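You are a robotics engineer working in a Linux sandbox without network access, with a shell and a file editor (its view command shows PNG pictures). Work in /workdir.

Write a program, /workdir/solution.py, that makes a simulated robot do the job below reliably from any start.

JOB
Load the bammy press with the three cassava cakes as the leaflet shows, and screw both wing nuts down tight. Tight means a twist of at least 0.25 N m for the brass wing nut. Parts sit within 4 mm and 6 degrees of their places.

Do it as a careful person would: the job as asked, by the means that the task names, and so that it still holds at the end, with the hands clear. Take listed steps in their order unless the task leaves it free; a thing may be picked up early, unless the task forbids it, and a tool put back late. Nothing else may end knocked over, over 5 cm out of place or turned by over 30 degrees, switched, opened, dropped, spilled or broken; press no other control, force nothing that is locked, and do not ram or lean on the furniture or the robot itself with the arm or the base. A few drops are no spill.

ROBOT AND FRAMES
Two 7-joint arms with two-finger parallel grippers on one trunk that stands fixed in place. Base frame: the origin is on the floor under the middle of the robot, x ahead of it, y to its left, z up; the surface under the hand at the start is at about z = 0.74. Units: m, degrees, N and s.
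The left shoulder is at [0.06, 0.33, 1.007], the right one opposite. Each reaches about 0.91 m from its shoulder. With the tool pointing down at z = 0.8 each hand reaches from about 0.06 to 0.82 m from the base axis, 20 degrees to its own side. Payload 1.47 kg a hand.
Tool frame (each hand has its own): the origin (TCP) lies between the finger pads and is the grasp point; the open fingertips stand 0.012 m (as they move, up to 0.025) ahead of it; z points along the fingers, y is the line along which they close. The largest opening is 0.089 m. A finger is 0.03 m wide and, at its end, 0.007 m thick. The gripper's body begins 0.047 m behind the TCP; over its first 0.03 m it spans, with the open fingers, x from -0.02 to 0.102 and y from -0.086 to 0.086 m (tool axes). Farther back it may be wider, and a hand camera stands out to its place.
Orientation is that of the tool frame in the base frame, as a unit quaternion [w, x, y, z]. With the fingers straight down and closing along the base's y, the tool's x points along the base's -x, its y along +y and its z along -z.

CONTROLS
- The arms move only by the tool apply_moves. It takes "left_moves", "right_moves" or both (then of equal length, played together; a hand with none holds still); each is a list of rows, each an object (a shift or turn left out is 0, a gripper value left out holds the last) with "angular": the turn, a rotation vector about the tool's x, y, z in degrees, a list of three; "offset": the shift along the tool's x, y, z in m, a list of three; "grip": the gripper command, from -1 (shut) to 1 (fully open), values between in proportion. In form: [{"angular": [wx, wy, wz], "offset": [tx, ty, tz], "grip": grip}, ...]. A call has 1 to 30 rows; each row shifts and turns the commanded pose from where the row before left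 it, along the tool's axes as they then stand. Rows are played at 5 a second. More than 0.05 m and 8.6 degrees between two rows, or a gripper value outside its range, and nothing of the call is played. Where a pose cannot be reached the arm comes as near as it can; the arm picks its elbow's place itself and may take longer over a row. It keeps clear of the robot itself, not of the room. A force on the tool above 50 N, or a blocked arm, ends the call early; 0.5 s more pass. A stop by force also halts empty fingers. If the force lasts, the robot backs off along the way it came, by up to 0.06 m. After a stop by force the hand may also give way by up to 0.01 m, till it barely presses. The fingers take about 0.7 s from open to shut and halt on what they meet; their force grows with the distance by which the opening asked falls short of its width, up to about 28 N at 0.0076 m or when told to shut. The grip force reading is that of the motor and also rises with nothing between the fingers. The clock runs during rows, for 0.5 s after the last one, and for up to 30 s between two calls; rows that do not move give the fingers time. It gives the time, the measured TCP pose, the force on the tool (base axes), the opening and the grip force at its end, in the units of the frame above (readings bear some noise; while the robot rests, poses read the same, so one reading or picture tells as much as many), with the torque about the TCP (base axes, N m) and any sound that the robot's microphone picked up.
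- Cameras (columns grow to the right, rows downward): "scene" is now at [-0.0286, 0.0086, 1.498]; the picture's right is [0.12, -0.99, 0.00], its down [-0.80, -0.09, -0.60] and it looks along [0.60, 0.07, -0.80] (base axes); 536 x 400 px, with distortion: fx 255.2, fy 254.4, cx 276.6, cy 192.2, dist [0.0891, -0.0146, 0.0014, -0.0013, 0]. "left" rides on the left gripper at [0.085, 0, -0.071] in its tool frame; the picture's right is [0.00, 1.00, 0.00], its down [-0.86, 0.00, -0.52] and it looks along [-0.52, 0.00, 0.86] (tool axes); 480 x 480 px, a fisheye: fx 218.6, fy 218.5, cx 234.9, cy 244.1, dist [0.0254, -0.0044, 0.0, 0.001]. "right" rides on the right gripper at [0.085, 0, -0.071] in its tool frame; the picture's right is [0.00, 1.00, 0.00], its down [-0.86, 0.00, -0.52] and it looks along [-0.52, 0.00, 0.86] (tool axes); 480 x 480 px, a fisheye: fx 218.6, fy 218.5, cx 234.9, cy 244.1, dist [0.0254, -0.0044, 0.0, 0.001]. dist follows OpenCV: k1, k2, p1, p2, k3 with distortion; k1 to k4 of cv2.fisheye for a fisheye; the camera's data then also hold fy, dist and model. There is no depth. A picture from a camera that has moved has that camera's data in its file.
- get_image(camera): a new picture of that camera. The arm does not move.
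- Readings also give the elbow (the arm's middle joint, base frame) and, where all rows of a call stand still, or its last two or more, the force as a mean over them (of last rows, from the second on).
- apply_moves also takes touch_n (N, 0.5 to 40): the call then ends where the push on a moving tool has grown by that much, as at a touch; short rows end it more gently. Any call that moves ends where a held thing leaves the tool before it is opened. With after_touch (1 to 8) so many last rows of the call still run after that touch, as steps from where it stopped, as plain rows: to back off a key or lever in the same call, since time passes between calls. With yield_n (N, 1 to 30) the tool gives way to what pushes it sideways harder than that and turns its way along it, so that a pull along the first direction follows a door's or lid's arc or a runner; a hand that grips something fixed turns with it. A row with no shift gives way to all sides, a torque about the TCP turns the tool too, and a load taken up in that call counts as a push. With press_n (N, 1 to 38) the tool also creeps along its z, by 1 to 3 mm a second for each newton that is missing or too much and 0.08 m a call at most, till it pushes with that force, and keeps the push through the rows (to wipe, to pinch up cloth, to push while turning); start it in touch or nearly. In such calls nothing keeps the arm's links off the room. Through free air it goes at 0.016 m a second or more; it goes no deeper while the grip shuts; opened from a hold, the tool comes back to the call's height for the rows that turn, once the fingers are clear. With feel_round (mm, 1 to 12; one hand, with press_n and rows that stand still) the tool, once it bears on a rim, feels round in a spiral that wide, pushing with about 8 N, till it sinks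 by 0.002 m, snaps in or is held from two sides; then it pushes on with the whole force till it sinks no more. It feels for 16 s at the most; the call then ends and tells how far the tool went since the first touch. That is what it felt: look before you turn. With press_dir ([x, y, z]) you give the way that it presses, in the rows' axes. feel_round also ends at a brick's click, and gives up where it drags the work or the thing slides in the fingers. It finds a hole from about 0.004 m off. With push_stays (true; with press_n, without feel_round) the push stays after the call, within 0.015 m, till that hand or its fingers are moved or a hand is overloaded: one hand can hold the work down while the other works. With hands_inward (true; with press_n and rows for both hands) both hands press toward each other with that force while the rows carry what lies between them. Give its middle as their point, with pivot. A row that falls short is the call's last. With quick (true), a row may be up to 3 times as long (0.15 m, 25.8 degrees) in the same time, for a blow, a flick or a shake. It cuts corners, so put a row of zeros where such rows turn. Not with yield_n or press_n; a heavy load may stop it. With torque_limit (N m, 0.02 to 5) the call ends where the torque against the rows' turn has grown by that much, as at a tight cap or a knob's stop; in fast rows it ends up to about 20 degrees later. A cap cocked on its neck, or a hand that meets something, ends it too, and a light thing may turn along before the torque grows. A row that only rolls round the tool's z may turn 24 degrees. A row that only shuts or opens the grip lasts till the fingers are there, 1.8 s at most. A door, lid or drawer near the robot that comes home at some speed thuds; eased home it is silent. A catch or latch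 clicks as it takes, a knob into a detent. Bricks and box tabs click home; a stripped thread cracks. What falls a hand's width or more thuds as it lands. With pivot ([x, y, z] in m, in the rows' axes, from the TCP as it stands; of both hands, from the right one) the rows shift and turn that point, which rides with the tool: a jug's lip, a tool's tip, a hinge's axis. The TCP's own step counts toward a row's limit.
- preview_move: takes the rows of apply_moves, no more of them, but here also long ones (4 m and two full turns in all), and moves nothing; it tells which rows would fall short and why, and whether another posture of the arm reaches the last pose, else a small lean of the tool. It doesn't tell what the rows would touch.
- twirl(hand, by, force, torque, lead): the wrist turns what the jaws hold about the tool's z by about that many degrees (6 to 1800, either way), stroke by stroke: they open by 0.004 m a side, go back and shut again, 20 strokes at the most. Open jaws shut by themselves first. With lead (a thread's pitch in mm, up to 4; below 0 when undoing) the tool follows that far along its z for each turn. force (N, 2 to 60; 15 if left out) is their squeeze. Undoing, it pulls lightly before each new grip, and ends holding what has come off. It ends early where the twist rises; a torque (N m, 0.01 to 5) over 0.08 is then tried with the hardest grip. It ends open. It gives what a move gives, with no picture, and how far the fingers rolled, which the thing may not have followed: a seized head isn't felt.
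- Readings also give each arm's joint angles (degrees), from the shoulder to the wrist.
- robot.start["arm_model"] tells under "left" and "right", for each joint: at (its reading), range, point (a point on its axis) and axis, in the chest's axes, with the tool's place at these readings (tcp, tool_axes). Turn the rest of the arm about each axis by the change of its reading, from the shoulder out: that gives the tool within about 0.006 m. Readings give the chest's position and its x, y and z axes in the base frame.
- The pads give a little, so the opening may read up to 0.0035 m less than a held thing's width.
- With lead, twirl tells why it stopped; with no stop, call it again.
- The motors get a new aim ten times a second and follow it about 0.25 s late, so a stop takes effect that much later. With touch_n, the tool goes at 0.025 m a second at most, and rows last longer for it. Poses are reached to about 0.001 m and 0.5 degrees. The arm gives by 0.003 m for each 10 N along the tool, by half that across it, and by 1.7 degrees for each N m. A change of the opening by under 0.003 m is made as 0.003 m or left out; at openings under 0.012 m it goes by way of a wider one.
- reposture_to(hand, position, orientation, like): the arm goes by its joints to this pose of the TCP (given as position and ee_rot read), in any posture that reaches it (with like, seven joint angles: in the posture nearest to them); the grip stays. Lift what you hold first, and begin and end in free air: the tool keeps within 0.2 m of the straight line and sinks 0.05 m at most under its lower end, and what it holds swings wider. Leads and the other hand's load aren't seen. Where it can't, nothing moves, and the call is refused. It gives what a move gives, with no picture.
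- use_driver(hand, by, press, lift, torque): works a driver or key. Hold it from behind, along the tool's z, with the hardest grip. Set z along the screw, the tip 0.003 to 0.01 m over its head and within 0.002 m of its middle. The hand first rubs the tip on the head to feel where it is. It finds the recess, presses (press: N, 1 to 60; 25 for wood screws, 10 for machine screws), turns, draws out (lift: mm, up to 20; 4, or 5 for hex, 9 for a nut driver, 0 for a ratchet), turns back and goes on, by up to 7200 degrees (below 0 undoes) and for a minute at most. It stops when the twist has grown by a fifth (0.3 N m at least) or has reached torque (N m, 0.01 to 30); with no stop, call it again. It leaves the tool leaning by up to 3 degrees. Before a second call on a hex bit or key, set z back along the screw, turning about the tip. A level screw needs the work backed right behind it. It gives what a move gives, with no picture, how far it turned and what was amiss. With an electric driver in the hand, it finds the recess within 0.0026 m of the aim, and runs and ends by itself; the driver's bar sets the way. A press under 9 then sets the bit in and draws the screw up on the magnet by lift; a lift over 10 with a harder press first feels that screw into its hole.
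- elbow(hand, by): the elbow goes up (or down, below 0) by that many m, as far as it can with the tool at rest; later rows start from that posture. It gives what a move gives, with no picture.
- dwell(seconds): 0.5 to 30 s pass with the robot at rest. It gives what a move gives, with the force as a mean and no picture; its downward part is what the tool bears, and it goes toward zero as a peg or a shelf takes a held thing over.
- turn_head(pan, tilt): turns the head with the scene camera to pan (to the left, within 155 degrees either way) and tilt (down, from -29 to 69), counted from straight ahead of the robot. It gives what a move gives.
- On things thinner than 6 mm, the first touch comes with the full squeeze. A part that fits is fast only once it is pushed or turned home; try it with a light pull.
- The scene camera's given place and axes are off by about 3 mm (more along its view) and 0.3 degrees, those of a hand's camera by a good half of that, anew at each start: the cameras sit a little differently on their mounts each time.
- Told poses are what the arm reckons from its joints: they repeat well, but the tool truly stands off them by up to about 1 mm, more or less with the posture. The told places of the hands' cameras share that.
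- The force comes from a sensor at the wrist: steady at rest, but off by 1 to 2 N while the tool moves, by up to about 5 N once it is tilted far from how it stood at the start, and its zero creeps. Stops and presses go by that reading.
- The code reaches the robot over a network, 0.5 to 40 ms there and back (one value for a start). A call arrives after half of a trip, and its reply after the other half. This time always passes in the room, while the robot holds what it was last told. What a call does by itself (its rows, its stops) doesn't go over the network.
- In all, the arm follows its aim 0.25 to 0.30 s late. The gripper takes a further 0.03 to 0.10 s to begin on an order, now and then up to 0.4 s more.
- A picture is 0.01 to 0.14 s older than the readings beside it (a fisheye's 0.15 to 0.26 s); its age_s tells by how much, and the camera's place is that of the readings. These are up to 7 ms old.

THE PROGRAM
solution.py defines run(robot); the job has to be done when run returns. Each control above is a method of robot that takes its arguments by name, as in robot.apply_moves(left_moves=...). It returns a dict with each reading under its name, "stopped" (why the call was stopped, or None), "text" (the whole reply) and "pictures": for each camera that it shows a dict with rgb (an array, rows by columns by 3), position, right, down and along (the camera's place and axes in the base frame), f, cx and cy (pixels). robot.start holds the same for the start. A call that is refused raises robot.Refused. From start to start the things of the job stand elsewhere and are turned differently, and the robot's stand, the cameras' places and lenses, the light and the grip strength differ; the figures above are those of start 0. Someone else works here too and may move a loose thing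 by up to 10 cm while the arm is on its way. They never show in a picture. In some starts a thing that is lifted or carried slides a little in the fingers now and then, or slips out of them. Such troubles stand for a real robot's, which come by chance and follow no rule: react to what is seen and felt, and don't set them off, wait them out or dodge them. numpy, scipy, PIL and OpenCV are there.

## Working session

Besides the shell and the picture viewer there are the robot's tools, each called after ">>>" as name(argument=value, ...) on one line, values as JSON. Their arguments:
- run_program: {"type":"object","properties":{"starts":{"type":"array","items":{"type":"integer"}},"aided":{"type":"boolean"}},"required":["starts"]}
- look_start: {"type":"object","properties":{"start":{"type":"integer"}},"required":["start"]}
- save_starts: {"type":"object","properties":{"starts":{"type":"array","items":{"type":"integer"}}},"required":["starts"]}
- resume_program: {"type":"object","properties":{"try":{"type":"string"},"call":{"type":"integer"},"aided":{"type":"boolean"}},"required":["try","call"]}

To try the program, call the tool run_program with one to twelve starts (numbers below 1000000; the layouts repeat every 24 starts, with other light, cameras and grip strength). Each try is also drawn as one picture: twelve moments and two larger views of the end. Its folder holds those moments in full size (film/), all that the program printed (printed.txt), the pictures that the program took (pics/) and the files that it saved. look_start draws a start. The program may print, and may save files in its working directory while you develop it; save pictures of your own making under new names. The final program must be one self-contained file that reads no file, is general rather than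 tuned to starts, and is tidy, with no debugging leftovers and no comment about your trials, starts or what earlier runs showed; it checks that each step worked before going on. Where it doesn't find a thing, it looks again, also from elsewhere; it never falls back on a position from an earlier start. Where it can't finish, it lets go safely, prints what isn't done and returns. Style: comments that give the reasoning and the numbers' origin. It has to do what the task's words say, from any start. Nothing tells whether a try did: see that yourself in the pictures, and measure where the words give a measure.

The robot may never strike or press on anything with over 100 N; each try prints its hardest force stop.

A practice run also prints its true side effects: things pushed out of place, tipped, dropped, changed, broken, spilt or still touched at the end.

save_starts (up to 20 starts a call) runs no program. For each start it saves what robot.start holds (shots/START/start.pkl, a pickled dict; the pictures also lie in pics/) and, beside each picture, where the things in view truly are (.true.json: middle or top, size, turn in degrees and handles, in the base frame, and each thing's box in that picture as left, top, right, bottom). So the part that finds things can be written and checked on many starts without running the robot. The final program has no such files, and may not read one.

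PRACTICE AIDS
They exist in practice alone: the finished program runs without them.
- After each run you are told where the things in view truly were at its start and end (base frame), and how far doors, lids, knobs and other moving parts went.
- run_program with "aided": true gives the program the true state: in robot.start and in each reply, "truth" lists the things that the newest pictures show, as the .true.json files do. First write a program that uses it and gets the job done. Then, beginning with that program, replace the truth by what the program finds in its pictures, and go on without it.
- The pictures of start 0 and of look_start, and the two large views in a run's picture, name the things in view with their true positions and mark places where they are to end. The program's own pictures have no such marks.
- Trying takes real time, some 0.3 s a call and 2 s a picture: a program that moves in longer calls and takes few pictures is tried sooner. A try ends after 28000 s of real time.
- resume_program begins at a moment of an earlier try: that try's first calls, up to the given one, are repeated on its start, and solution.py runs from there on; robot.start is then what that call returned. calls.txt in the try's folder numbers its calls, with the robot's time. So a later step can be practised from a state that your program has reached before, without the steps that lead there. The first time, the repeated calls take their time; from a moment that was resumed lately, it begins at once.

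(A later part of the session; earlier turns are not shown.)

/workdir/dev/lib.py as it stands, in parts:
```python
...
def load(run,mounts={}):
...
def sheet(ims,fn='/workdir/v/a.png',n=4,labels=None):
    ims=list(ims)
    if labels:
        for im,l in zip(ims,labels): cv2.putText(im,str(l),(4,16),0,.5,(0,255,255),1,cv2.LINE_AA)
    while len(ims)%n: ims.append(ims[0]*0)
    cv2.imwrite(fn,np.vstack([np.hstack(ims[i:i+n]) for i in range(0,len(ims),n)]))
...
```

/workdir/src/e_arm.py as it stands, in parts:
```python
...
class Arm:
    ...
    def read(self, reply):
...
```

```bash
cd /workdir && ls -la . src dev runs && cat src/a_geometry.py src/b_shapes.py
```

```text
.:
total 68
drwxr-xr-x  9 agent agent  4096 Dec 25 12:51 .
drwxr-xr-x 22 root  root   4096 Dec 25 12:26 ..
drwxr-xr-x  2 agent agent  4096 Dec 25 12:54 dev
drwxr-xr-x  2 agent agent  4096 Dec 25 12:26 pics
drwxr-xr-x 12 agent agent  4096 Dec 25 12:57 runs
drwxr-xr-x 26 agent agent  4096 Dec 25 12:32 shots
-rw-r--r--  1 agent agent 27710 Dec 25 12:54 solution.py
drwxr-xr-x  2 agent agent  4096 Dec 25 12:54 src
drwxr-xr-x  3 agent agent  4096 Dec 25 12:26 start0
-rw-r--r--  1 agent agent  1568 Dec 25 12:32 t_layout.py
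drwxr-xr-x  2 agent agent  4096 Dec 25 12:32 v

dev:
total 64
drwxr-xr-x 2 agent agent 4096 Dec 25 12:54 .
drwxr-xr-x 9 agent agent 4096 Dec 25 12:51 ..
-rw-r--r-- 1 agent agent 2019 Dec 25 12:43 base0.py
-rw-r--r-- 1 agent agent 1065 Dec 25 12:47 cal0.py
-rw-r--r-- 1 agent agent 2039 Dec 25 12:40 cam0.py
-rw-r--r-- 1 agent agent 1492 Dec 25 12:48 col.py
-rw-r--r-- 1 agent agent  320 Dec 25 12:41 corr0.npy
-rw-r--r-- 1 agent agent  200 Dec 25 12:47 corr0r.npy
-rw-r--r-- 1 agent agent  849 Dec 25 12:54 hook.py
-rw-r--r-- 1 agent agent 3067 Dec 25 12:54 lib.py
-rw-r--r-- 1 agent agent  436 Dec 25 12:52 m0.pkl
-rw-r--r-- 1 agent agent 2922 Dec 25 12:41 m1.py
-rw-r--r-- 1 agent agent 1645 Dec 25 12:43 m2.py
-rw-r--r-- 1 agent agent 1310 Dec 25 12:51 m3.py
-rw-r--r-- 1 agent agent 1318 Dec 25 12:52 m4.py
-rw-r--r-- 1 agent agent 1068 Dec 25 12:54 x_survey.py

runs:
total 48
drwxr-xr-x 12 agent agent 4096 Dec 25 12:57 .
drwxr-xr-x  9 agent agent 4096 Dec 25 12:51 ..
drwxr-xr-x  3 agent agent 4096 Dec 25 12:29 002_start1
drwxr-xr-x  4 agent agent 4096 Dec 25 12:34 004_start0
drwxr-xr-x  4 agent agent 4096 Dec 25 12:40 005_start0
drwxr-xr-x  4 agent agent 4096 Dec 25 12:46 006_start0
drwxr-xr-x  4 agent agent 4096 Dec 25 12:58 007_start1
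drwxr-xr-x  4 agent agent 4096 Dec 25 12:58 007_start2
drwxr-xr-x  4 agent agent 4096 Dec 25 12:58 007_start3
drwxr-xr-x  4 agent agent 4096 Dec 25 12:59 007_start4
drwxr-xr-x  4 agent agent 4096 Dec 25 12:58 007_start5
drwxr-xr-x  4 agent agent 4096 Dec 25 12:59 007_start6

src:
total 44
drwxr-xr-x 2 agent agent 4096 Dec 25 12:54 .
drwxr-xr-x 9 agent agent 4096 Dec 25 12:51 ..
-rw-r--r-- 1 agent agent 5958 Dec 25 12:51 a_geometry.py
-rw-r--r-- 1 agent agent 4614 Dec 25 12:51 b_shapes.py
-rw-r--r-- 1 agent agent 9170 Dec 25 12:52 c_view.py
-rw-r--r-- 1 agent agent 6051 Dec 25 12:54 e_arm.py
import functools
import itertools

import cv2
import numpy as np
from scipy.spatial import ConvexHull
from scipy.spatial.transform import Rotation

MM = 0.001
TABLE = 0.74
UP = np.array([0.0, 0.0, 1.0])


# ---------------------------------------------------------------- frames
# A pose is a 4 x 4 matrix; angles are in degrees unless named otherwise.

def frame(position=(0, 0, 0), axes=np.eye(3)):
    pose = np.eye(4)
    pose[:3, :3], pose[:3, 3] = axes, position
    return pose


def shift(x=0.0, y=0.0, z=0.0):
    return frame((x, y, z))


def turn(x=0.0, y=0.0, z=0.0):
    return frame(axes=Rotation.from_rotvec([x, y, z], degrees=True).as_matrix())


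def inverse(pose):
    return frame(-pose[:3, 3] @ pose[:3, :3], pose[:3, :3].T)


def carry(pose, points):
    return np.asarray(points) @ pose[:3, :3].T + pose[:3, 3]


def unit(vectors):
    return vectors / np.maximum(np.linalg.norm(vectors, axis=-1, keepdims=True), 1e-12)


def wrap(angle, period=360.0):
    return (angle + period / 2) % period - period / 2


def bearing(vector):
    return np.degrees(np.arctan2(vector[1], vector[0]))


def heading(pose):
    return bearing(pose[:2, 0])


def lean(pose):
    """Angle between the pose's z and the vertical, whichever way up it is."""
    return np.degrees(np.arccos(min(1.0, abs(pose[2, 2]))))


def turn_between(a, b):
    """Rotation vector, in a's axes, that turns pose a into pose b."""
    return Rotation.from_matrix(a[:3, :3].T @ b[:3, :3]).as_rotvec(degrees=True)


def apart(a, b):
    """Distance of two poses as seen from above."""
    return np.linalg.norm(a[:2, 3] - b[:2, 3])


def standing(x, y, z=TABLE, yaw=0.0):
    return shift(x, y, z) @ turn(z=yaw)


def nudged(pose, step, axes=np.eye(3)):
    """The pose shifted by step[:3] and turned about its origin by step[3:], along the given axes."""
    spin = Rotation.from_rotvec(axes @ step[3:], degrees=True).as_matrix()
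    return frame(pose[:3, 3] + axes @ step[:3], spin @ pose[:3, :3])


# ---------------------------------------------------------------- solids

class Solid:
    """A convex body from its corners in mm: face planes, and points along its edges."""

    def __init__(self, corners, spacing=3 * MM):
        self.corners = np.asarray(corners, float) * MM
        hull = ConvexHull(self.corners)
        self.planes = np.unique(hull.equations.round(6), axis=0)
        self.middle = (self.corners.min(0) + self.corners.max(0)) / 2
        self.radius = np.linalg.norm(self.corners - self.middle, axis=1).max()
        rows = []
        for face, neighbours in enumerate(hull.neighbors):
            for k, other in enumerate(neighbours):
                first, second = hull.equations[[face, other], :3]
                if face < other and first @ second < 0.9999:
                    a, b = self.corners[np.delete(hull.simplices[face], k)]
                    count = max(1, round(np.linalg.norm(b - a) / spacing))
                    rows += [(a + (b - a) * (i + 0.5) / count, unit(b - a), first, second)
                             for i in range(count)]
        self.points, self.tangents, self.face_a, self.face_b = np.array(rows).transpose(1, 0, 2)

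    def contour(self, eye):
        """Points, tangents and outward directions of the outline as seen from eye."""
        sight = eye - self.points
        on = ((sight * self.face_a).sum(1) > 0) != ((sight * self.face_b).sum(1) > 0)
        return self.points[on], self.tangents[on], unit(self.face_a[on] + self.face_b[on])

    def entry(self, eye, rays):
        """How far each unit ray from eye runs before it enters the body (inf if it misses)."""
        result = np.full(len(rays), np.inf)
        to_middle = self.middle - eye
        near = to_middle @ to_middle - (rays @ to_middle) ** 2 < self.radius ** 2
        slope = rays[near] @ self.planes[:, :3].T
        cut = -(self.planes[:, :3] @ eye + self.planes[:, 3]) / np.where(abs(slope) < 1e-9, 1e-9, slope)
        enter = np.where(slope <= -1e-9, cut, 0).max(1)
        leave = np.where(slope > -1e-9, cut, np.inf).min(1)
        result[near] = np.where((enter > 0) & (enter < leave), enter, np.inf)
        return result

    def gap(self, points):
        """Distance of points from the body; a little short near its edges, below 0 inside."""
        return (points @ self.planes[:, :3].T + self.planes[:, 3]).max(1)


def block(x, y, z, **options):
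    return Solid(list(itertools.product(x, y, z)), **options)


def lathe(profile, at=(0, 0), sides=40):
    """A body of revolution from (radius, height) pairs."""
    angles = np.arange(sides) * 2 * np.pi / sides
    return Solid([(at[0] + r * np.cos(a), at[1] + r * np.sin(a), z) for r, z in profile for a in angles],
                 spacing=2 * MM)


class Marks:
    """Lines drawn on a part's surface, in mm, with the colour mix in which they stand out.

    A width of 0 is a step, brighter on the inner side; else a bright line that wide.
    """

    def __init__(self, points, tangents, mix, width=0.0):
        self.points = np.asarray(points, float) * MM
        self.tangents = unit(np.asarray(tangents, float))
        self.outward = np.cross(self.tangents, UP)
        self.mix, self.width = np.array(mix, float), width * MM


def circles(middles, radius, count):
    angles = np.arange(count) * 2 * np.pi / count
    spokes = np.c_[np.cos(angles), np.sin(angles), 0 * angles]
    return (np.vstack([np.add(middle, radius * spokes) for middle in middles]),
            np.vstack([np.cross(UP, spokes)] * len(middles)))


def rectangle(half_x, half_y, z, spacing=4):
    corners = np.array([(half_x, -half_y, z), (half_x, half_y, z), (-half_x, half_y, z), (-half_x, -half_y, z)])
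    points, tangents = [], []
    for a, b in zip(corners, np.roll(corners, -1, 0)):
        count = int(np.linalg.norm(b - a) / spacing)
        points += [a + (b - a) * i / count for i in range(1, count)]
        tangents += [b - a] * (count - 1)
    return points, tangents
# ---------------------------------------------------------------- the parts
# Sizes in mm, measured from the parts. Each part's origin is the middle of its underside, x along its length.

BRIGHT = (0.35, 0.35, 0.3)
NOT_BLUE = (1.0, 0.0, -0.55)     # nearly nothing on the table, in light or shade


class Shape:
    def __init__(self, name, solids, outlined=(), mix=NOT_BLUE, marks=()):
        self.name, self.solids, self.outlined, self.marks = name, solids, outlined, marks
        self.mix = np.array(mix, float)
        self.points = np.vstack([solid.points for solid in solids])
        self.low, self.high = self.points.min(0), self.points.max(0)


def press_shape(hx=170,hy=54,top=30,bev=1.5,nx=158,ny=40,nz=31,nr=3.5,tipz=137,tipr=3.3,shz=103,shr=8.5):
    plank = Solid([(i * (hx - cut), j * (hy - cut), z) for i in (-1, 1) for j in (-1, 1)
                   for cut, z in ((0, 0), (0, top-bev), (bev, top))], spacing=6 * MM)
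    fences = [block((-100, 100), (43 * side, 52 * side), (30, 37)) for side in (-1, 1)]
    fences += [block((122 * side, 131 * side), (-30, 30), (30, 37)) for side in (-1, 1)]
    posts = [lathe(profile, (148 * side, 0), 16) for side in (-1, 1)
             for profile in ([(shr, 30), (shr, shz)], [(4, shz), (4, tipz-1), (tipr, tipz)])]
    nails = circles([(nx * i, ny * j, nz) for i in (-1, 1) for j in (-1, 1)], nr, 16)
    return Shape("press", [plank, *fences, *posts], [plank], (1, -0.3, -0.5), [Marks(*nails, (-0.2, 0.4, 0.6))])


def pan_shape(hx=119.3,hy=40.3,top=18,w=1.5):
    walls = [block((-120, 120), (39.5 * side, 41 * side), (0, top)) for side in (-1, 1)]
    walls += [block((118.5 * side, 120 * side), (-41, 41), (0, top)) for side in (-1, 1)]
    return Shape("pan", [block((-120, 120), (-41, 41), (0, 2)), *walls],
                 marks=[Marks(*rectangle(hx, hy, top), NOT_BLUE, w)])


def ring_shape(r=28.3,top=38,w=2.4):
    angles = np.linspace(0, 2 * np.pi, 21)
    staves = [Solid([(r * np.cos(a), r * np.sin(a), z) for r in (27.3, 29.5) for a in pair for z in (0, 38)], 10 * MM)
              for pair in zip(angles, angles[1:])]
    return Shape("ring", staves, marks=[Marks(*circles([(0, 0, top)], r, 72), (0.8, 0.2, -0.2), w)])


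def cake_shape(r=25,h=22,c0=2,c1=2,d0=2,d1=2):
    body = lathe([(r-c0, 0), (r, d0), (r, h-d1), (r-c1, h)])
    return Shape("cake", [body], [body], (1, -0.2, -0.1))


def plunger_shape(r=25.5,h=16,c0=2,d0=2,c1=1,kr=11,kh=46,kc=1):
    solids = [lathe([(r-c0, 0), (r, d0), (r, h-c1), (r-c1, h)]), lathe([(kr, h), (kr, kh-kc), (kr-kc, kh)], sides=24)]
    return Shape("plunger", solids, solids, (1, 0, -1))


def bar_shape(hx=168,hy=17,h=22,hr=4.8,hd=148):
    body = block((-hx, hx), (-hy, hy), (0, h), spacing=5 * MM)
    holes = circles([(hd * side, 0, h) for side in (-1, 1)], hr, 20)
    return Shape("bar", [body], [body], (1, -0.3, -0.5), [Marks(*holes, (-1, 0, 0))])


def nut_shape(r0=11,r1=8.5,h=14,t=2,hr=4,wing=((7,2),(14,4),(23,15),(22,23),(16,24),(7,13))):
    solids = [lathe([(r0, 0), (r1, h)], sides=24)]
    solids += [Solid([(x * side, y, z) for x, z in wing for y in (-t, t)], 2 * MM) for side in (-1, 1)]
    return Shape("nut", solids, solids, (0.6, 0.6, -1.2), [Marks(*circles([(0, 0, h)], hr, 16), (-0.7, -0.5, 0.2))])


@functools.lru_cache(None)
def hand_shape(opening):
    """The gripper in the tool frame at an opening in mm, a little larger than it is."""
    half, tip = opening / 2, fingertip(opening * MM) / MM
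    # The knuckle swings on the same linkage as the finger.
    knuckle_y, knuckle_z = np.interp(opening, [0, 27, 62, 89], [50, 64, 78, 86]), np.interp(opening, [0, 27, 62, 89], [-35, -41, -51, -64])
    solids = [block((-24, 32), (-52, 52), (-80, -46), spacing=8 * MM), block((-55, 40), (-52, 52), (-200, -75), spacing=12 * MM),
              block((72, 108), (-15, 15), (-97, -59), spacing=8 * MM)]
    for side in (-1, 1):
        solids += [block((-15.5, 15.5), (side * (half - 0.5), side * (half + 7.5)), (tip - 9, tip + 0.5), spacing=4 * MM),
                   block((-16, 16), (side * (half - 0.5), side * (half + 12)), (tip - 38, tip - 8), spacing=5 * MM),
                   Solid([(x, side * y, z) for x in (-15, 15) for y, z in
                          ((half, tip - 36), (half + 13, tip - 37), (knuckle_y, knuckle_z), (knuckle_y, knuckle_z - 6), (half / 2 + 8, -50))], 8 * MM)]
    return Shape("hand", solids)


def fingertip(opening):
    """How far the fingertips stand ahead of the TCP: they swing on 55 mm links, 12 mm ahead when open."""
    sine = 0.645 - (0.0887 - opening) / 2 / 0.055
    return 0.012 + 0.055 * (np.sqrt(1 - sine ** 2) - 0.764)
```

```bash
cd /workdir && cat src/c_view.py src/e_arm.py
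```

```text
# ---------------------------------------------------------------- pictures

TABLE_COLOUR = np.array([88.0, 110.0, 134.0])    # the blue of the table under even light


def sample(image, pixels):
    """The image's values at pixels of any shape (..., 2), interpolated."""
    flat = pixels.reshape(-1, pixels.shape[-2] if pixels.ndim > 2 else 1, 2).astype(np.float32)
    values = cv2.remap(image, flat, None, cv2.INTER_LINEAR)
    return values.reshape(pixels.shape[:-1] + image.shape[2:])


class View:
    """A picture of a hand's fisheye camera, with the place that it was taken from."""

    def __init__(self, picture, tool, opening, mount=np.zeros(6)):
        left, _, right = np.linalg.svd(np.array([picture["right"], picture["down"], picture["along"]]).T)
        self.told = frame(picture["position"], left @ right)
        self.focal = np.array([picture["f"], picture["fy"]])
        self.centre = np.array([picture["cx"], picture["cy"]])
        self.dist = np.r_[picture["dist"][::-1], 1.0]
        self.tool, self.opening = tool, opening
        self.remount(mount)
        # Each camera has its own cast and exposure: scale the channels till the table has its usual blue.
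        image = cv2.GaussianBlur(picture["rgb"].astype(np.float32), (0, 0), 0.6)
        some = image[:300:3, ::3].reshape(-1, 3)
        blue = some[(some[:, 2] > 1.25 * some[:, 0]) & (some[:, 2] > 1.08 * some[:, 1]) & (some[:, 2] > 50)]
        gain = TABLE_COLOUR / np.median(blue, 0) if len(blue) > 300 else np.ones(3)
        self.image = image * gain.astype(np.float32)
        rows, columns = np.indices(image.shape[:2])
        self.lit = np.hypot(rows - self.centre[1], columns - self.centre[0]) < 238    # the fisheye's circle
        self.lit[:2] = self.lit[-2:] = self.lit[:, :2] = self.lit[:, -2:] = False

    def remount(self, mount):
        """Correct the told place by the mount's error: a shift and a turn along the camera's axes."""
        self.pose = nudged(self.told, mount, self.told[:3, :3])
        self.eye = self.pose[:3, 3]

    def project(self, points):
        local = (np.asarray(points) - self.eye) @ self.pose[:3, :3]
        off = np.hypot(local[..., 0], local[..., 1])
        angle = np.arctan2(off, local[..., 2])
        scale = angle * np.polyval(self.dist, angle ** 2) / np.maximum(off, 1e-12)
        return local[..., :2] * scale[..., None] * self.focal + self.centre

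    def rays(self, pixels):
        flat = (np.asarray(pixels, float) - self.centre) / self.focal
        angle = bent = np.linalg.norm(flat, axis=-1)
        for _ in range(5):
            angle = bent / np.polyval(self.dist, angle ** 2)
        local = np.concatenate([unit(flat) * np.sin(angle)[..., None], np.cos(angle)[..., None]], -1)
        return local @ self.pose[:3, :3].T

    def on_level(self, pixels, z):
        rays = self.rays(pixels)
        return self.eye + rays * ((z - self.eye[2]) / np.minimum(rays[..., 2:], -1e-3))

    def depth(self, things, points):
        """Distance from the eye, on the way through each point, to the first of the (shape, pose) things."""
        result = np.full(len(points), np.inf)
        rays = unit(points - self.eye)
        for shape, pose in things:
            eye, local = carry(inverse(pose), self.eye), rays @ pose[:3, :3]
            for solid in shape.solids:
                result = np.minimum(result, solid.entry(eye, local))
        return result

    def shows(self, points, things=()):
        """Which points lie in the picture and are hidden neither by the hand nor by the things."""
        columns, rows = np.clip(self.project(points), 0, np.array(self.lit.shape[::-1]) - 1).round().astype(int).T
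        cover = self.depth([(hand_shape(round(self.opening / MM)), self.tool), *things], points)
        return self.lit[rows, columns] & (cover > np.linalg.norm(points - self.eye, axis=1) - 1 * MM)


# ---------------------------------------------------------------- fitting a shape to pictures

def traces(view, shape, pose, others):
    """The visible lines of a shape, in groups: points, tangents, outward directions, mix, width."""
    eye = carry(inverse(pose), view.eye)
    groups = [(m.points, m.tangents, m.outward, m.mix, m.width) for m in shape.marks if eye[2] > m.points[0, 2]]
    if shape.outlined:
        points, tangents, outward = map(np.vstack, zip(*[solid.contour(eye) for solid in shape.outlined]))
        # Only the outer outline counts: where the part lies over itself there is little to see.
        aside = unit(np.cross(tangents, points - eye))
        aside *= np.sign((aside * outward).sum(1))[:, None]
        free = np.isinf(view.depth([(shape, pose)], carry(pose, points + 0.6 * MM * aside)))
        groups.append((points[free], tangents[free], aside[free], shape.mix, 0.0))
    for points, tangents, outward, mix, width in groups:
        seen = view.shows(carry(pose, points), [(shape, pose), *others])
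        if seen.any():
            yield points[seen], tangents[seen], outward[seen], mix, width


def seek(view, pose, trace, reach):
    """Look across each point of a trace for its line: pixel found, the normal there, and the contrast."""
    points, tangents, outward, mix, width = trace
    pixels = view.project(carry(pose, points))
    along = unit(view.project(carry(pose, points + 0.1 * MM * tangents)) - pixels)
    out = view.project(carry(pose, points + 0.1 * MM * outward)) - pixels
    normal = along[:, ::-1] * [1, -1]
    per_metre = (normal * out).sum(1) / (0.1 * MM)
    normal *= np.sign(per_metre)[:, None]
    steps = np.arange(-reach, reach + 0.1, 0.5)
    grey = view.image @ mix.astype(np.float32)

    def profile(offset):
        line = pixels[:, None] + (steps + np.reshape(offset, (-1, 1)))[..., None] * normal[:, None]
        return sum(sample(grey, line + k * along[:, None]) for k in (-1, 0, 1)) / 3

    if width:
        flank = width * abs(per_metre) / 2 + 1.3
        inner = np.maximum(flank - 2.3, 0)
        rise, fall = profile(-inner) - profile(-flank), profile(inner) - profile(flank)
        response = (rise + fall) / 2 - 0.2 * abs(rise - fall)
    else:
        response = profile(-1.0) - profile(1.0)
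    before, peak, after = response[:, :-2], response[:, 1:-1], response[:, 2:]
    peaks = np.where((peak >= before) & (peak >= after), np.maximum(peak, 0), 0)
    best = np.arange(len(peaks)), (peaks * (1 - 0.4 * (steps[1:-1] / reach) ** 2)).argmax(1)    # the nearer the better
    bend = np.maximum(2 * peak[best] - before[best] - after[best], 1e-6)
    offset = steps[1:-1][best[1]] + np.clip(0.25 * (after[best] - before[best]) / bend, -0.25, 0.25)
    return pixels + offset[:, None] * normal, normal, peaks[best]


class Fit:
    """The pose that lays a shape's lines on those of the pictures.

    spread says how far off the guess may be (m and degrees, along axes); reaches are the search
    widths in pixels, round by round. With mount given, the camera's mount is fitted as well.
    score is the share of the visible lines that were found within a pixel.
    """

    MOUNT_SPREAD = np.array([3 * MM, 3 * MM, 5 * MM, 0.3, 0.3, 0.3])    # from the robot's description

    def __init__(self, views, shape, guess, spread, reaches=(6, 4, 2.5, 2), others=(), axes=np.eye(3), mount=None):
        spread = np.r_[spread, self.MOUNT_SPREAD] if mount is not None else np.array(spread, float)
        state = np.zeros(len(spread)) if mount is None else np.r_[np.zeros(6), mount] / spread
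        self.pose, self.mount, self.score, self.count = guess, mount, 0.0, 0

        def settle(state):
            self.pose = nudged(guess, (state * spread)[:6], axes)
            if mount is not None:
                self.mount = (state * spread)[6:]
                for view in views:
                    view.remount(self.mount)

        def misses(state):
            settle(state)
            return np.concatenate([((view.project(carry(self.pose, points)) - pixels) * normal).sum(1)
                                   for view, points, pixels, normal, _ in found])

        for reach in reaches:
            settle(state)
            found = [(view, trace[0], *seek(view, self.pose, trace, reach))
                     for view in views for trace in traces(view, shape, self.pose, others)]
            self.count = sum(len(entry[1]) for entry in found)
            if self.count < 8:
                self.score = 0.0
                return
            contrast = np.concatenate([entry[4] for entry in found])
            trust = contrast ** 2 / (contrast ** 2 + 8.0 ** 2)
            miss = misses(state)
            slopes = np.array([(misses(state + 1e-3 * step) - miss) / 1e-3 for step in np.eye(len(state))]).T
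            change = np.zeros(len(state))
            for width in np.geomspace(reach / 2, reach / 5, 6):
                weight = trust / (1 + ((miss + slopes @ change) / width) ** 2) ** 2
                normal_matrix = slopes.T @ (slopes * weight[:, None]) + np.eye(len(state))
                change = -np.linalg.solve(normal_matrix, slopes.T @ (weight * miss) + state)
            state = state + change
            self.score = float(np.mean((abs(misses(state)) < 1.0) & (contrast > 5)))
# ---------------------------------------------------------------- the arms

DOWN = frame(axes=np.diag([-1.0, 1.0, -1.0]))    # fingers down, camera on the -x side
WIDE = 0.0887                                     # the opening at grip 1


class Trouble(Exception):
    """A step did not go as it should."""


def swing_and_yaw(pose):
    """Split a tool's attitude into a yaw about the vertical and, after it, a swing away from it."""
    axis = np.cross(-UP, pose[:3, 2])
    swing = unit(axis) * np.degrees(np.arccos(np.clip(-pose[2, 2], -1, 1)))
    return swing, heading(turn(*-swing) @ pose @ DOWN)


class Arm:
    # From the arm's model: upper arm and forearm together, and the wrist's centre behind and beside the TCP.
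    STRETCH, WRIST_BACK, WRIST_ASIDE = 0.649, 0.247, 0.076
    ROLL_LIMIT = 150    # of the last joint's 175 degrees; the rest is for the elbow's drift

    def __init__(self, robot, side):
        self.robot, self.side = robot, side
        self.sign = 1 if side == "left" else -1
        self.shoulder = np.add(robot.start["chest position"], robot.start["arm_model"][side]["point"][0])
        self.mount = np.zeros(6)
        self.read(robot.start)

    def read(self, reply):
        w, x, y, z = reply[self.side + "_ee_rot"]
        self.pose = frame(reply[self.side + "_position"], Rotation.from_quat([x, y, z, w]).as_matrix())
        self.opening = reply[self.side + "_gripper_width"]
        self.squeeze = reply[self.side + "_grasp_force"]
        self.force = np.array(reply[self.side + "_contact_force"])
        self.torque = np.array(reply[self.side + "_ft_torque"])
        self.reply = reply
        return reply["stopped"]

    # ---- where the arm can go

    def outward(self, position):
        return bearing(position[:2] - self.shoulder[:2])

    def roll(self, pose):
        """The last joint's angle, near enough: 0 with the camera on the side away from the shoulder."""
        return wrap(swing_and_yaw(pose)[1] - self.outward(pose[:3, 3] - self.WRIST_BACK * pose[:3, 2]) - 180)

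    def slack(self, pose):
        """How much farther the arm could stretch at this pose."""
        to_flange = pose[:3, 3] - self.WRIST_BACK * pose[:3, 2] - self.shoulder
        along = to_flange @ pose[:3, 2]
        across = np.sqrt(max(to_flange @ to_flange - along ** 2, 0))
        return self.STRETCH - np.hypot(along, across - self.WRIST_ASIDE)

    def reaches(self, pose, spare=0.012):
        """The arm is neither stretched nor folded up (a wrist nearer than 0.2 m), and the roll is in range."""
        return spare < self.slack(pose) < self.STRETCH - 0.2 and abs(self.roll(pose)) < self.ROLL_LIMIT

    def stance(self, x, y, z, roll=0.0, tilt=0.0):
        """A tool pose with that roll, its fingers leaning away from the shoulder by tilt."""
        return shift(x, y, z) @ turn(z=self.outward(np.array([x, y]))) @ turn(y=-tilt) @ turn(z=180 + roll) @ DOWN

    def course(self, start, end, shares):
        """Poses along the straight line; the tool yaws the way round that the last joint allows."""
        (swing_a, yaw_a), (swing_b, yaw_b) = swing_and_yaw(start), swing_and_yaw(end)
        sweep = self.roll(end) - self.roll(start) + wrap(self.outward(end[:3, 3]) - self.outward(start[:3, 3]))
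        sweep = wrap(yaw_b - yaw_a) if abs(wrap(yaw_b - yaw_a)) < 20 else sweep + wrap(yaw_b - yaw_a - sweep)
        return [shift(*(start[:3, 3] * (1 - s) + end[:3, 3] * s)) @ turn(*(swing_a * (1 - s) + swing_b * s))
                @ turn(z=yaw_a + sweep * s) @ DOWN for s in shares]

    def steps(self, start, end, length, angle):
        """The course cut into steps of at most that length and angle."""
        probe = self.course(start, end, [0, 0.01])
        count = max(np.linalg.norm(end[:3, 3] - start[:3, 3]) / length,
                    100 * np.linalg.norm(turn_between(*probe)) / angle, 1)
        return self.course(start, end, np.linspace(0, 1, int(np.ceil(count)) + 1)[1:])

    # ---- moving

    def play(self, rows, **options):
        return self.read(self.robot.apply_moves(**{self.side + "_moves": rows}, **options))

    def follow(self, poses, **options):
        """Play the poses as rows. Returns why the robot stopped, or None."""
        for first in range(0, len(poses), 30):
            chain = [self.pose, *poses[first:first + 30]]
            rows = [{"offset": (inverse(a) @ b)[:3, 3].tolist(), "angular": turn_between(a, b).tolist()}
                    for a, b in zip(chain, chain[1:])]
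            stopped = self.play(rows, **options)
            if stopped:
                return stopped
        return None

    def go(self, *goals, speed=0.2, rest=0):
        """Move through free air, and then stand for so many rows."""
        poses = []
        for start, end in zip([self.pose, *goals], goals):
            poses += self.steps(start, end, speed / 5, 7.5)
        stopped = self.follow(poses + [goals[-1]] * rest)
        if stopped or np.linalg.norm(self.pose[:3, 3] - goals[-1][:3, 3]) > 10 * MM:
            raise Trouble(f"the {self.side} arm did not get where it was sent ({stopped})")

    def repose(self, goal):
        """Go by the joints to a pose high above the table, ending with the elbow up."""
        x, y, z, w = Rotation.from_matrix(goal[:3, :3]).as_quat()
        like = [-self.sign * self.outward(goal[:3, 3]), 20, 0, 95, 0, 60, self.sign * self.roll(goal)]
        try:
            self.read(self.robot.reposture_to(hand=self.side, position=goal[:3, 3].tolist(),
                                              orientation=[w, x, y, z], like=like))
        except self.robot.Refused:
            self.go(goal)

    def open_to(self, opening):
        self.play([{"grip": float(np.clip(2 * opening / WIDE - 1, -1, 1))}])

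    def look(self):
        # A picture is up to 0.26 s older than its readings, so the arm first comes to rest.
        self.read(self.robot.dwell(seconds=0.5))
        picture = self.robot.get_image(camera=self.side)["pictures"][self.side]
        return View(picture, self.pose, self.opening, self.mount)
```

```bash
cd /workdir && cat dev/hook.py dev/lib.py dev/x_survey.py t_layout.py; cat dev/m2.py
```

```text
# ---- dev hook
import pickle, time
LOG=[]; T0=time.time()
_look=Arm.look
def look(self):
    self.read(self.robot.dwell(seconds=0.5))
    r=self.robot.get_image(camera=self.side); picture=r["pictures"][self.side]
    self.truth=r.get('truth')
    LOG.append(dict(tag=getattr(self,'tag',''),hand=self.side,pic=picture,last={k:v for k,v in self.reply.items() if k not in('pictures','text','truth')},truth=r.get('truth'),mount=self.mount.copy()))
    v=View(picture,self.pose,self.opening,self.mount); v.n=len(LOG)-1; v.truth=self.truth
    return v
Arm.look=look
_run=run
def run(robot):
    try: _run(robot)
    finally:
        for l in LOG:
            l['pic']=dict(l['pic']); l['pic']['png']=cv2.imencode('.png',l['pic'].pop('rgb'))[1]
        pickle.dump(LOG,open('log.pkl','wb')); print('real time',round(time.time()-T0),'pictures',len(LOG))
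import glob,pickle,json,sys,time
for f in sorted(glob.glob('/workdir/src/[a-e]_*.py')): exec(compile(open(f).read(),f,'exec'))
np.set_printoptions(linewidth=200,precision=4,suppress=True)
def tq(p,q): return frame(p,Rotation.from_quat([q[1],q[2],q[3],q[0]]).as_matrix())
def load(run,mounts={}):
    L=pickle.load(open(f'/workdir/runs/{run}/log.pkl','rb')); V=[]
    for l in L:
        h=l['hand']
        if 'png' in l['pic']: l['pic']['rgb']=cv2.imdecode(l['pic'].pop('png'),1)
        if 'last' in l: T=tq(l['last'][h+'_position'],l['last'][h+'_ee_rot']); w=l['last'][h+'_gripper_width']
        else: T=tq(l['pos'],l['q']); w=l['w']
        v=View(l['pic'],T,w,mounts.get(h,l.get('mount',np.zeros(6)))); v.log=l; V.append(v)
    return V
def overlay(v,items,size=380,r=None,centre=None,others=()):
    pts=[]
    for shape,pose in items:
        for tr in traces(v,shape,pose,others): pts.append(v.project(carry(pose,tr[0])))
    pts=np.vstack(pts) if pts else np.array([[240.,240]])
    c=(pts.min(0)+pts.max(0))/2 if centre is None else np.array(centre,float)
    r=r or max(20,(pts.max(0)-pts.min(0)).max()/2+8); sc=size/(2*r)
    M=np.array([[sc,0,size/2-c[0]*sc],[0,sc,size/2-c[1]*sc]])
    im=cv2.warpAffine(v.image,M,(size,size),flags=cv2.INTER_CUBIC)
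    im=(255*(np.clip(im,0,255)/255.)**.8).astype(np.uint8)[...,::-1].copy()
    for p in pts@M[:,:2].T+M[:,2]: cv2.circle(im,tuple((p*16).round().astype(int)),16,(255,0,255),-1,cv2.LINE_AA,4)
    return im
def sheet(ims,fn='/workdir/v/a.png',n=4,labels=None):
    ims=list(ims)
    if labels:
        for im,l in zip(ims,labels): cv2.putText(im,str(l),(4,16),0,.5,(0,255,255),1,cv2.LINE_AA)
    while len(ims)%n: ims.append(ims[0]*0)
    cv2.imwrite(fn,np.vstack([np.hstack(ims[i:i+n]) for i in range(0,len(ims),n)]))
FLAT=[.01,.01,1e-6,1e-4,1e-4,5]
def resid(views,shape,pose,reach=3,others=()):
    out=[];w=[]
    for v in views:
        for tr in traces(v,shape,pose,others):
            px,n,c=seek(v,pose,tr,reach); out.append(((px-v.project(carry(pose,tr[0])))*n).sum(1)); w.append(c)
    return np.concatenate(out),np.concatenate(w)
def dimfit(make,p0,cases,step=.5,rounds=4,spread=FLAT,fixed={}):
    p=dict(p0); cases=[list(c) for c in cases]
    def cost(p,refit=False):
        sh=make(**p,**fixed); tot=0;n=0
        for c in cases:
            f=Fit(c[0],sh,c[1],spread,(3,2) if refit else (2,))
            if refit: c[1]=f.pose
            r,w=resid(c[0],sh,f.pose); w=w**2/(w**2+64); tot+=(w*np.log1p((r/.4)**2)).sum(); n+=w.sum()
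        return tot/n
    best=cost(p,True); print('start',best)
    for it in range(rounds):
        for k in p:
            for sg in(1,-1):
                imp=False
                for _ in range(8):
                    q=dict(p); q[k]+=sg*step; c=cost(q)
                    if c<best: best=c;p=q;imp=True
                    else: break
                if imp: break
        best=cost(p,True); step*=.6
    print(make.__name__,round(best,3),{k:round(v,2) for k,v in p.items()},[(c[1][:3,3],round(heading(c[1]),2)) for c in cases])
    return p,cases
def run(robot):
    L,R=Arm(robot,'left'),Arm(robot,'right')
    np.set_printoptions(precision=2,suppress=True)
    def rep(a,g,tag):
        print(tag,a.side,(a.pose[:3,3]-g[:3,3])*1e3,turn_between(g,a.pose),a.reply[a.side+'_joint angles'],round(a.roll(g)),a.reply['t'],round(time.time()-T0))
    for a in (R,L):
        g=a.stance(.36,.5*a.sign,1.0); a.repose(g); rep(a,g,'park'); a.tag='survey'; a.look()
    for a,ys in ((L,(.56,.2)),(R,(-.48,-.14))):
        a.tag='survey'
        for g in (a.stance(.72,ys[0],.96,0,25),a.stance(.72,ys[1],.96,0,25),a.stance(.42,.17*a.sign,1.0)):
            a.go(g); rep(a,g,'go'); a.look(); rep(a,g,'  looked')
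        a.tag='calib'
        c=np.array([.6,.12]); d=c-a.shoulder[:2]; u=unit(d); b=a.shoulder[:2]+u*min(np.linalg.norm(d),.62)
        for k,roll in enumerate((-135,-45,45,135)):
            p=b+np.array([-u[1],u[0]])*.07*(-1)**k
            g=a.stance(*p,.93,roll); a.go(g,rest=2*(k%2)); rep(a,g,'go'); a.look(); rep(a,g,'  looked')
        a.go(shift(z=.05)@a.pose)
        a.repose(a.stance(.36,.5*a.sign,1.0))
import json,pickle,glob,numpy as np,cv2
def truth(s):
    T={}
    for c in ['scene','left','right']:
        for t in json.load(open(f'shots/{s}/pics/000_{c}.true.json'))['things']:
            T[(t['name'],tuple(t['centre']))]=t
    return [T[k] for k in sorted(T)]
if __name__=='__main__':
  ims=[]
  col={'drip pan':(128,128,128),'pierced ring':(255,100,0),'cassava cake':(0,200,200),'wooden plunger':(0,120,200),'press bar':(0,0,150),'brass wing nut':(200,0,200),'cassava board':(0,150,0)}
  R={}
  for s in range(24):
    im=np.full((260,400,3),255,np.uint8)
    P=lambda x,y:(int((0.85-y)*270),int((1.1-x)*270))
    T=truth(s)
    if len(T)!=14: print(s,len(T),[t['name'] for t in T])
    for t in T:
        x,y,z=t['centre']; a=np.radians(t['yaw']); R.setdefault(t['name'],[]).append([x,y,z,t['tilt']])
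        if t['name'] in('pierced ring','cassava cake','wooden plunger'): cv2.circle(im,P(x,y),int(t['size'][0]/2*270),col[t['name']],-1 if t['tilt']==0 else 2)
        else:
            u=np.array([np.cos(a),np.sin(a)])*t['size'][0]/2; v=np.array([-np.sin(a),np.cos(a)])*t['size'][1]/2
            c=np.array([x,y]); cv2.polylines(im,[np.array([P(*(c+i*u+j*v)) for i,j in[(1,1),(1,-1),(-1,-1),(-1,1)]])],True,col[t['name']],2)
    for sh in (.33,-.33): cv2.circle(im,P(.06,sh),int(.8*270),(200,200,200),1)
    cv2.putText(im,str(s),(5,20),0,.7,(0,0,0),2); cv2.rectangle(im,(0,0),(399,259),(0,0,0))
    ims.append(im)
  cv2.imwrite('v/a.png',np.vstack([np.hstack(ims[i*4:i*4+4]) for i in range(6)]))
  for k,v in R.items(): print(k,np.min(v,0),np.max(v,0))
import sys; sys.path.insert(0,'dev')
from cam0 import *
L=pickle.load(open('runs/005_start0/log.pkl','rb'))
corr=np.load('dev/corr0.npy')[:6]
C=[Cam(l['pic'],corr) for l in L]
def view(c,o,ex,ey,a,b,res,step=.01):
    o,ex,ey=map(np.array,(o,ex,ey))
    U,V=np.meshgrid(np.arange(a[0],a[1],res),np.arange(b[0],b[1],res))
    uv=c.project(o+U[...,None]*ex+V[...,None]*ey).astype(np.float32)
    im=cv2.remap(c.rgb,uv[...,0],uv[...,1],cv2.INTER_CUBIC)[...,::-1]
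    im=(255*(im/255.)**.7).astype(np.uint8).copy()
    for u in np.arange(np.ceil(a[0]/step)*step,a[1],step):
        X=int(round((u-a[0])/res)); cv2.line(im,(X,0),(X,10),(0,255,255)); cv2.putText(im,'%d'%round(u*1e3),(X-10,22),0,.35,(0,255,255))
        for v in np.arange(np.ceil(b[0]/step)*step,b[1],step):
            Y=int(round((v-b[0])/res)); im[Y:Y+2,X:X+2]=(0,255,255)
    for v in np.arange(np.ceil(b[0]/step)*step,b[1],step):
        Y=int(round((v-b[0])/res)); cv2.putText(im,'%d'%round(v*1e3),(2,Y+4),0,.35,(0,255,255))
    return im
if __name__=='__main__':
    o=[.5881,.1184,.770]
    ims=[view(C[14],o,[0,-1,0],[-1,0,0],(0,.18),(-.065,.065),.00025),view(C[14],np.add(o,[0,0,.006]),[0,-1,0],[-1,0,0],(0,.18),(-.065,.065),.00025)]
    a=np.radians(-19); ex=[np.cos(a),np.sin(a),0]; ey=[np.sin(a),-np.cos(a),0]
    ims2=[view(C[29],[.484,.473,z],ex,ey,(-.045,.135),(-.05,.05),.00025) for z in (.758,.746)]
    ims3=[view(C[i],[.5881,y,.77],e,[0,0,-1],(-.045,.045),(-.12,.01),.00025) for i,y,e in [(20,.2664,[1,0,0]),(23,.2664,[0,1,0]),(21,.2664,[0,1,0]),(22,.2664,[1,0,0])]]
    cv2.imwrite('v/a.png',np.vstack([np.hstack(ims),np.hstack(ims2),np.hstack(ims3)[:,:1440]]))
```

View /workdir/start0/pics/000_scene.png

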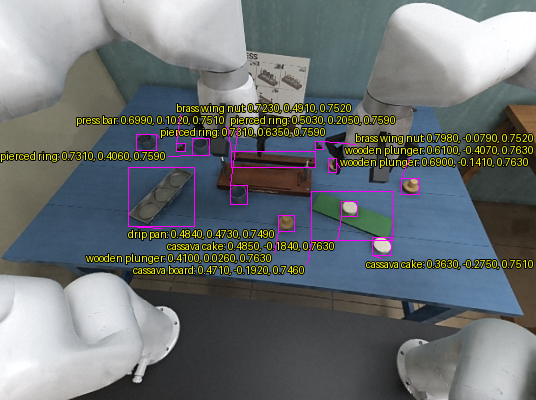

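```bash
cd /workdir && cat > dev/s1.py <<'E'
exec(open('/workdir/dev/lib.py').read())
V=load('007_start4')
ims=[cv2.resize(v.log['pic']['rgb'][...,::-1],(400,400)) for v in V]
sheet(ims,n=4,labels=[f"{i} {v.log['hand']} {v.log['tag']}" for i,v in enumerate(V)])
print(V[0].log['truth'][:2]); print(V[0].log['last'].keys())
E
python3 dev/s1.py
```

```text
[{'name': 'drip pan', 'centre': [0.539, 0.564, 0.749], 'size': [0.24, 0.082, 0.018], 'yaw': -88.0, 'tilt': 0, 'foot_top_z': [0.74, 0.758]}, {'name': 'pierced ring', 'centre': [0.641, 0.674, 0.759], 'size': [0.059, 0.059, 0.038], 'yaw': 144.0, 'tilt': 0, 'foot_top_z': [0.74, 0.778]}]
dict_keys(['stopped', 't', 'left_position', 'left_ee_rot', 'left_contact_force', 'left_mean force', 'left_ft_torque', 'left_gripper_width', 'left_grasp_force', 'left_joint angles', 'left_elbow', 'right_position', 'right_ee_rot', 'right_contact_force', 'right_mean force', 'right_ft_torque', 'right_gripper_width', 'right_grasp_force', 'right_joint angles', 'right_elbow', 'chest position', 'chest axes', 'head pan, tilt'])
```

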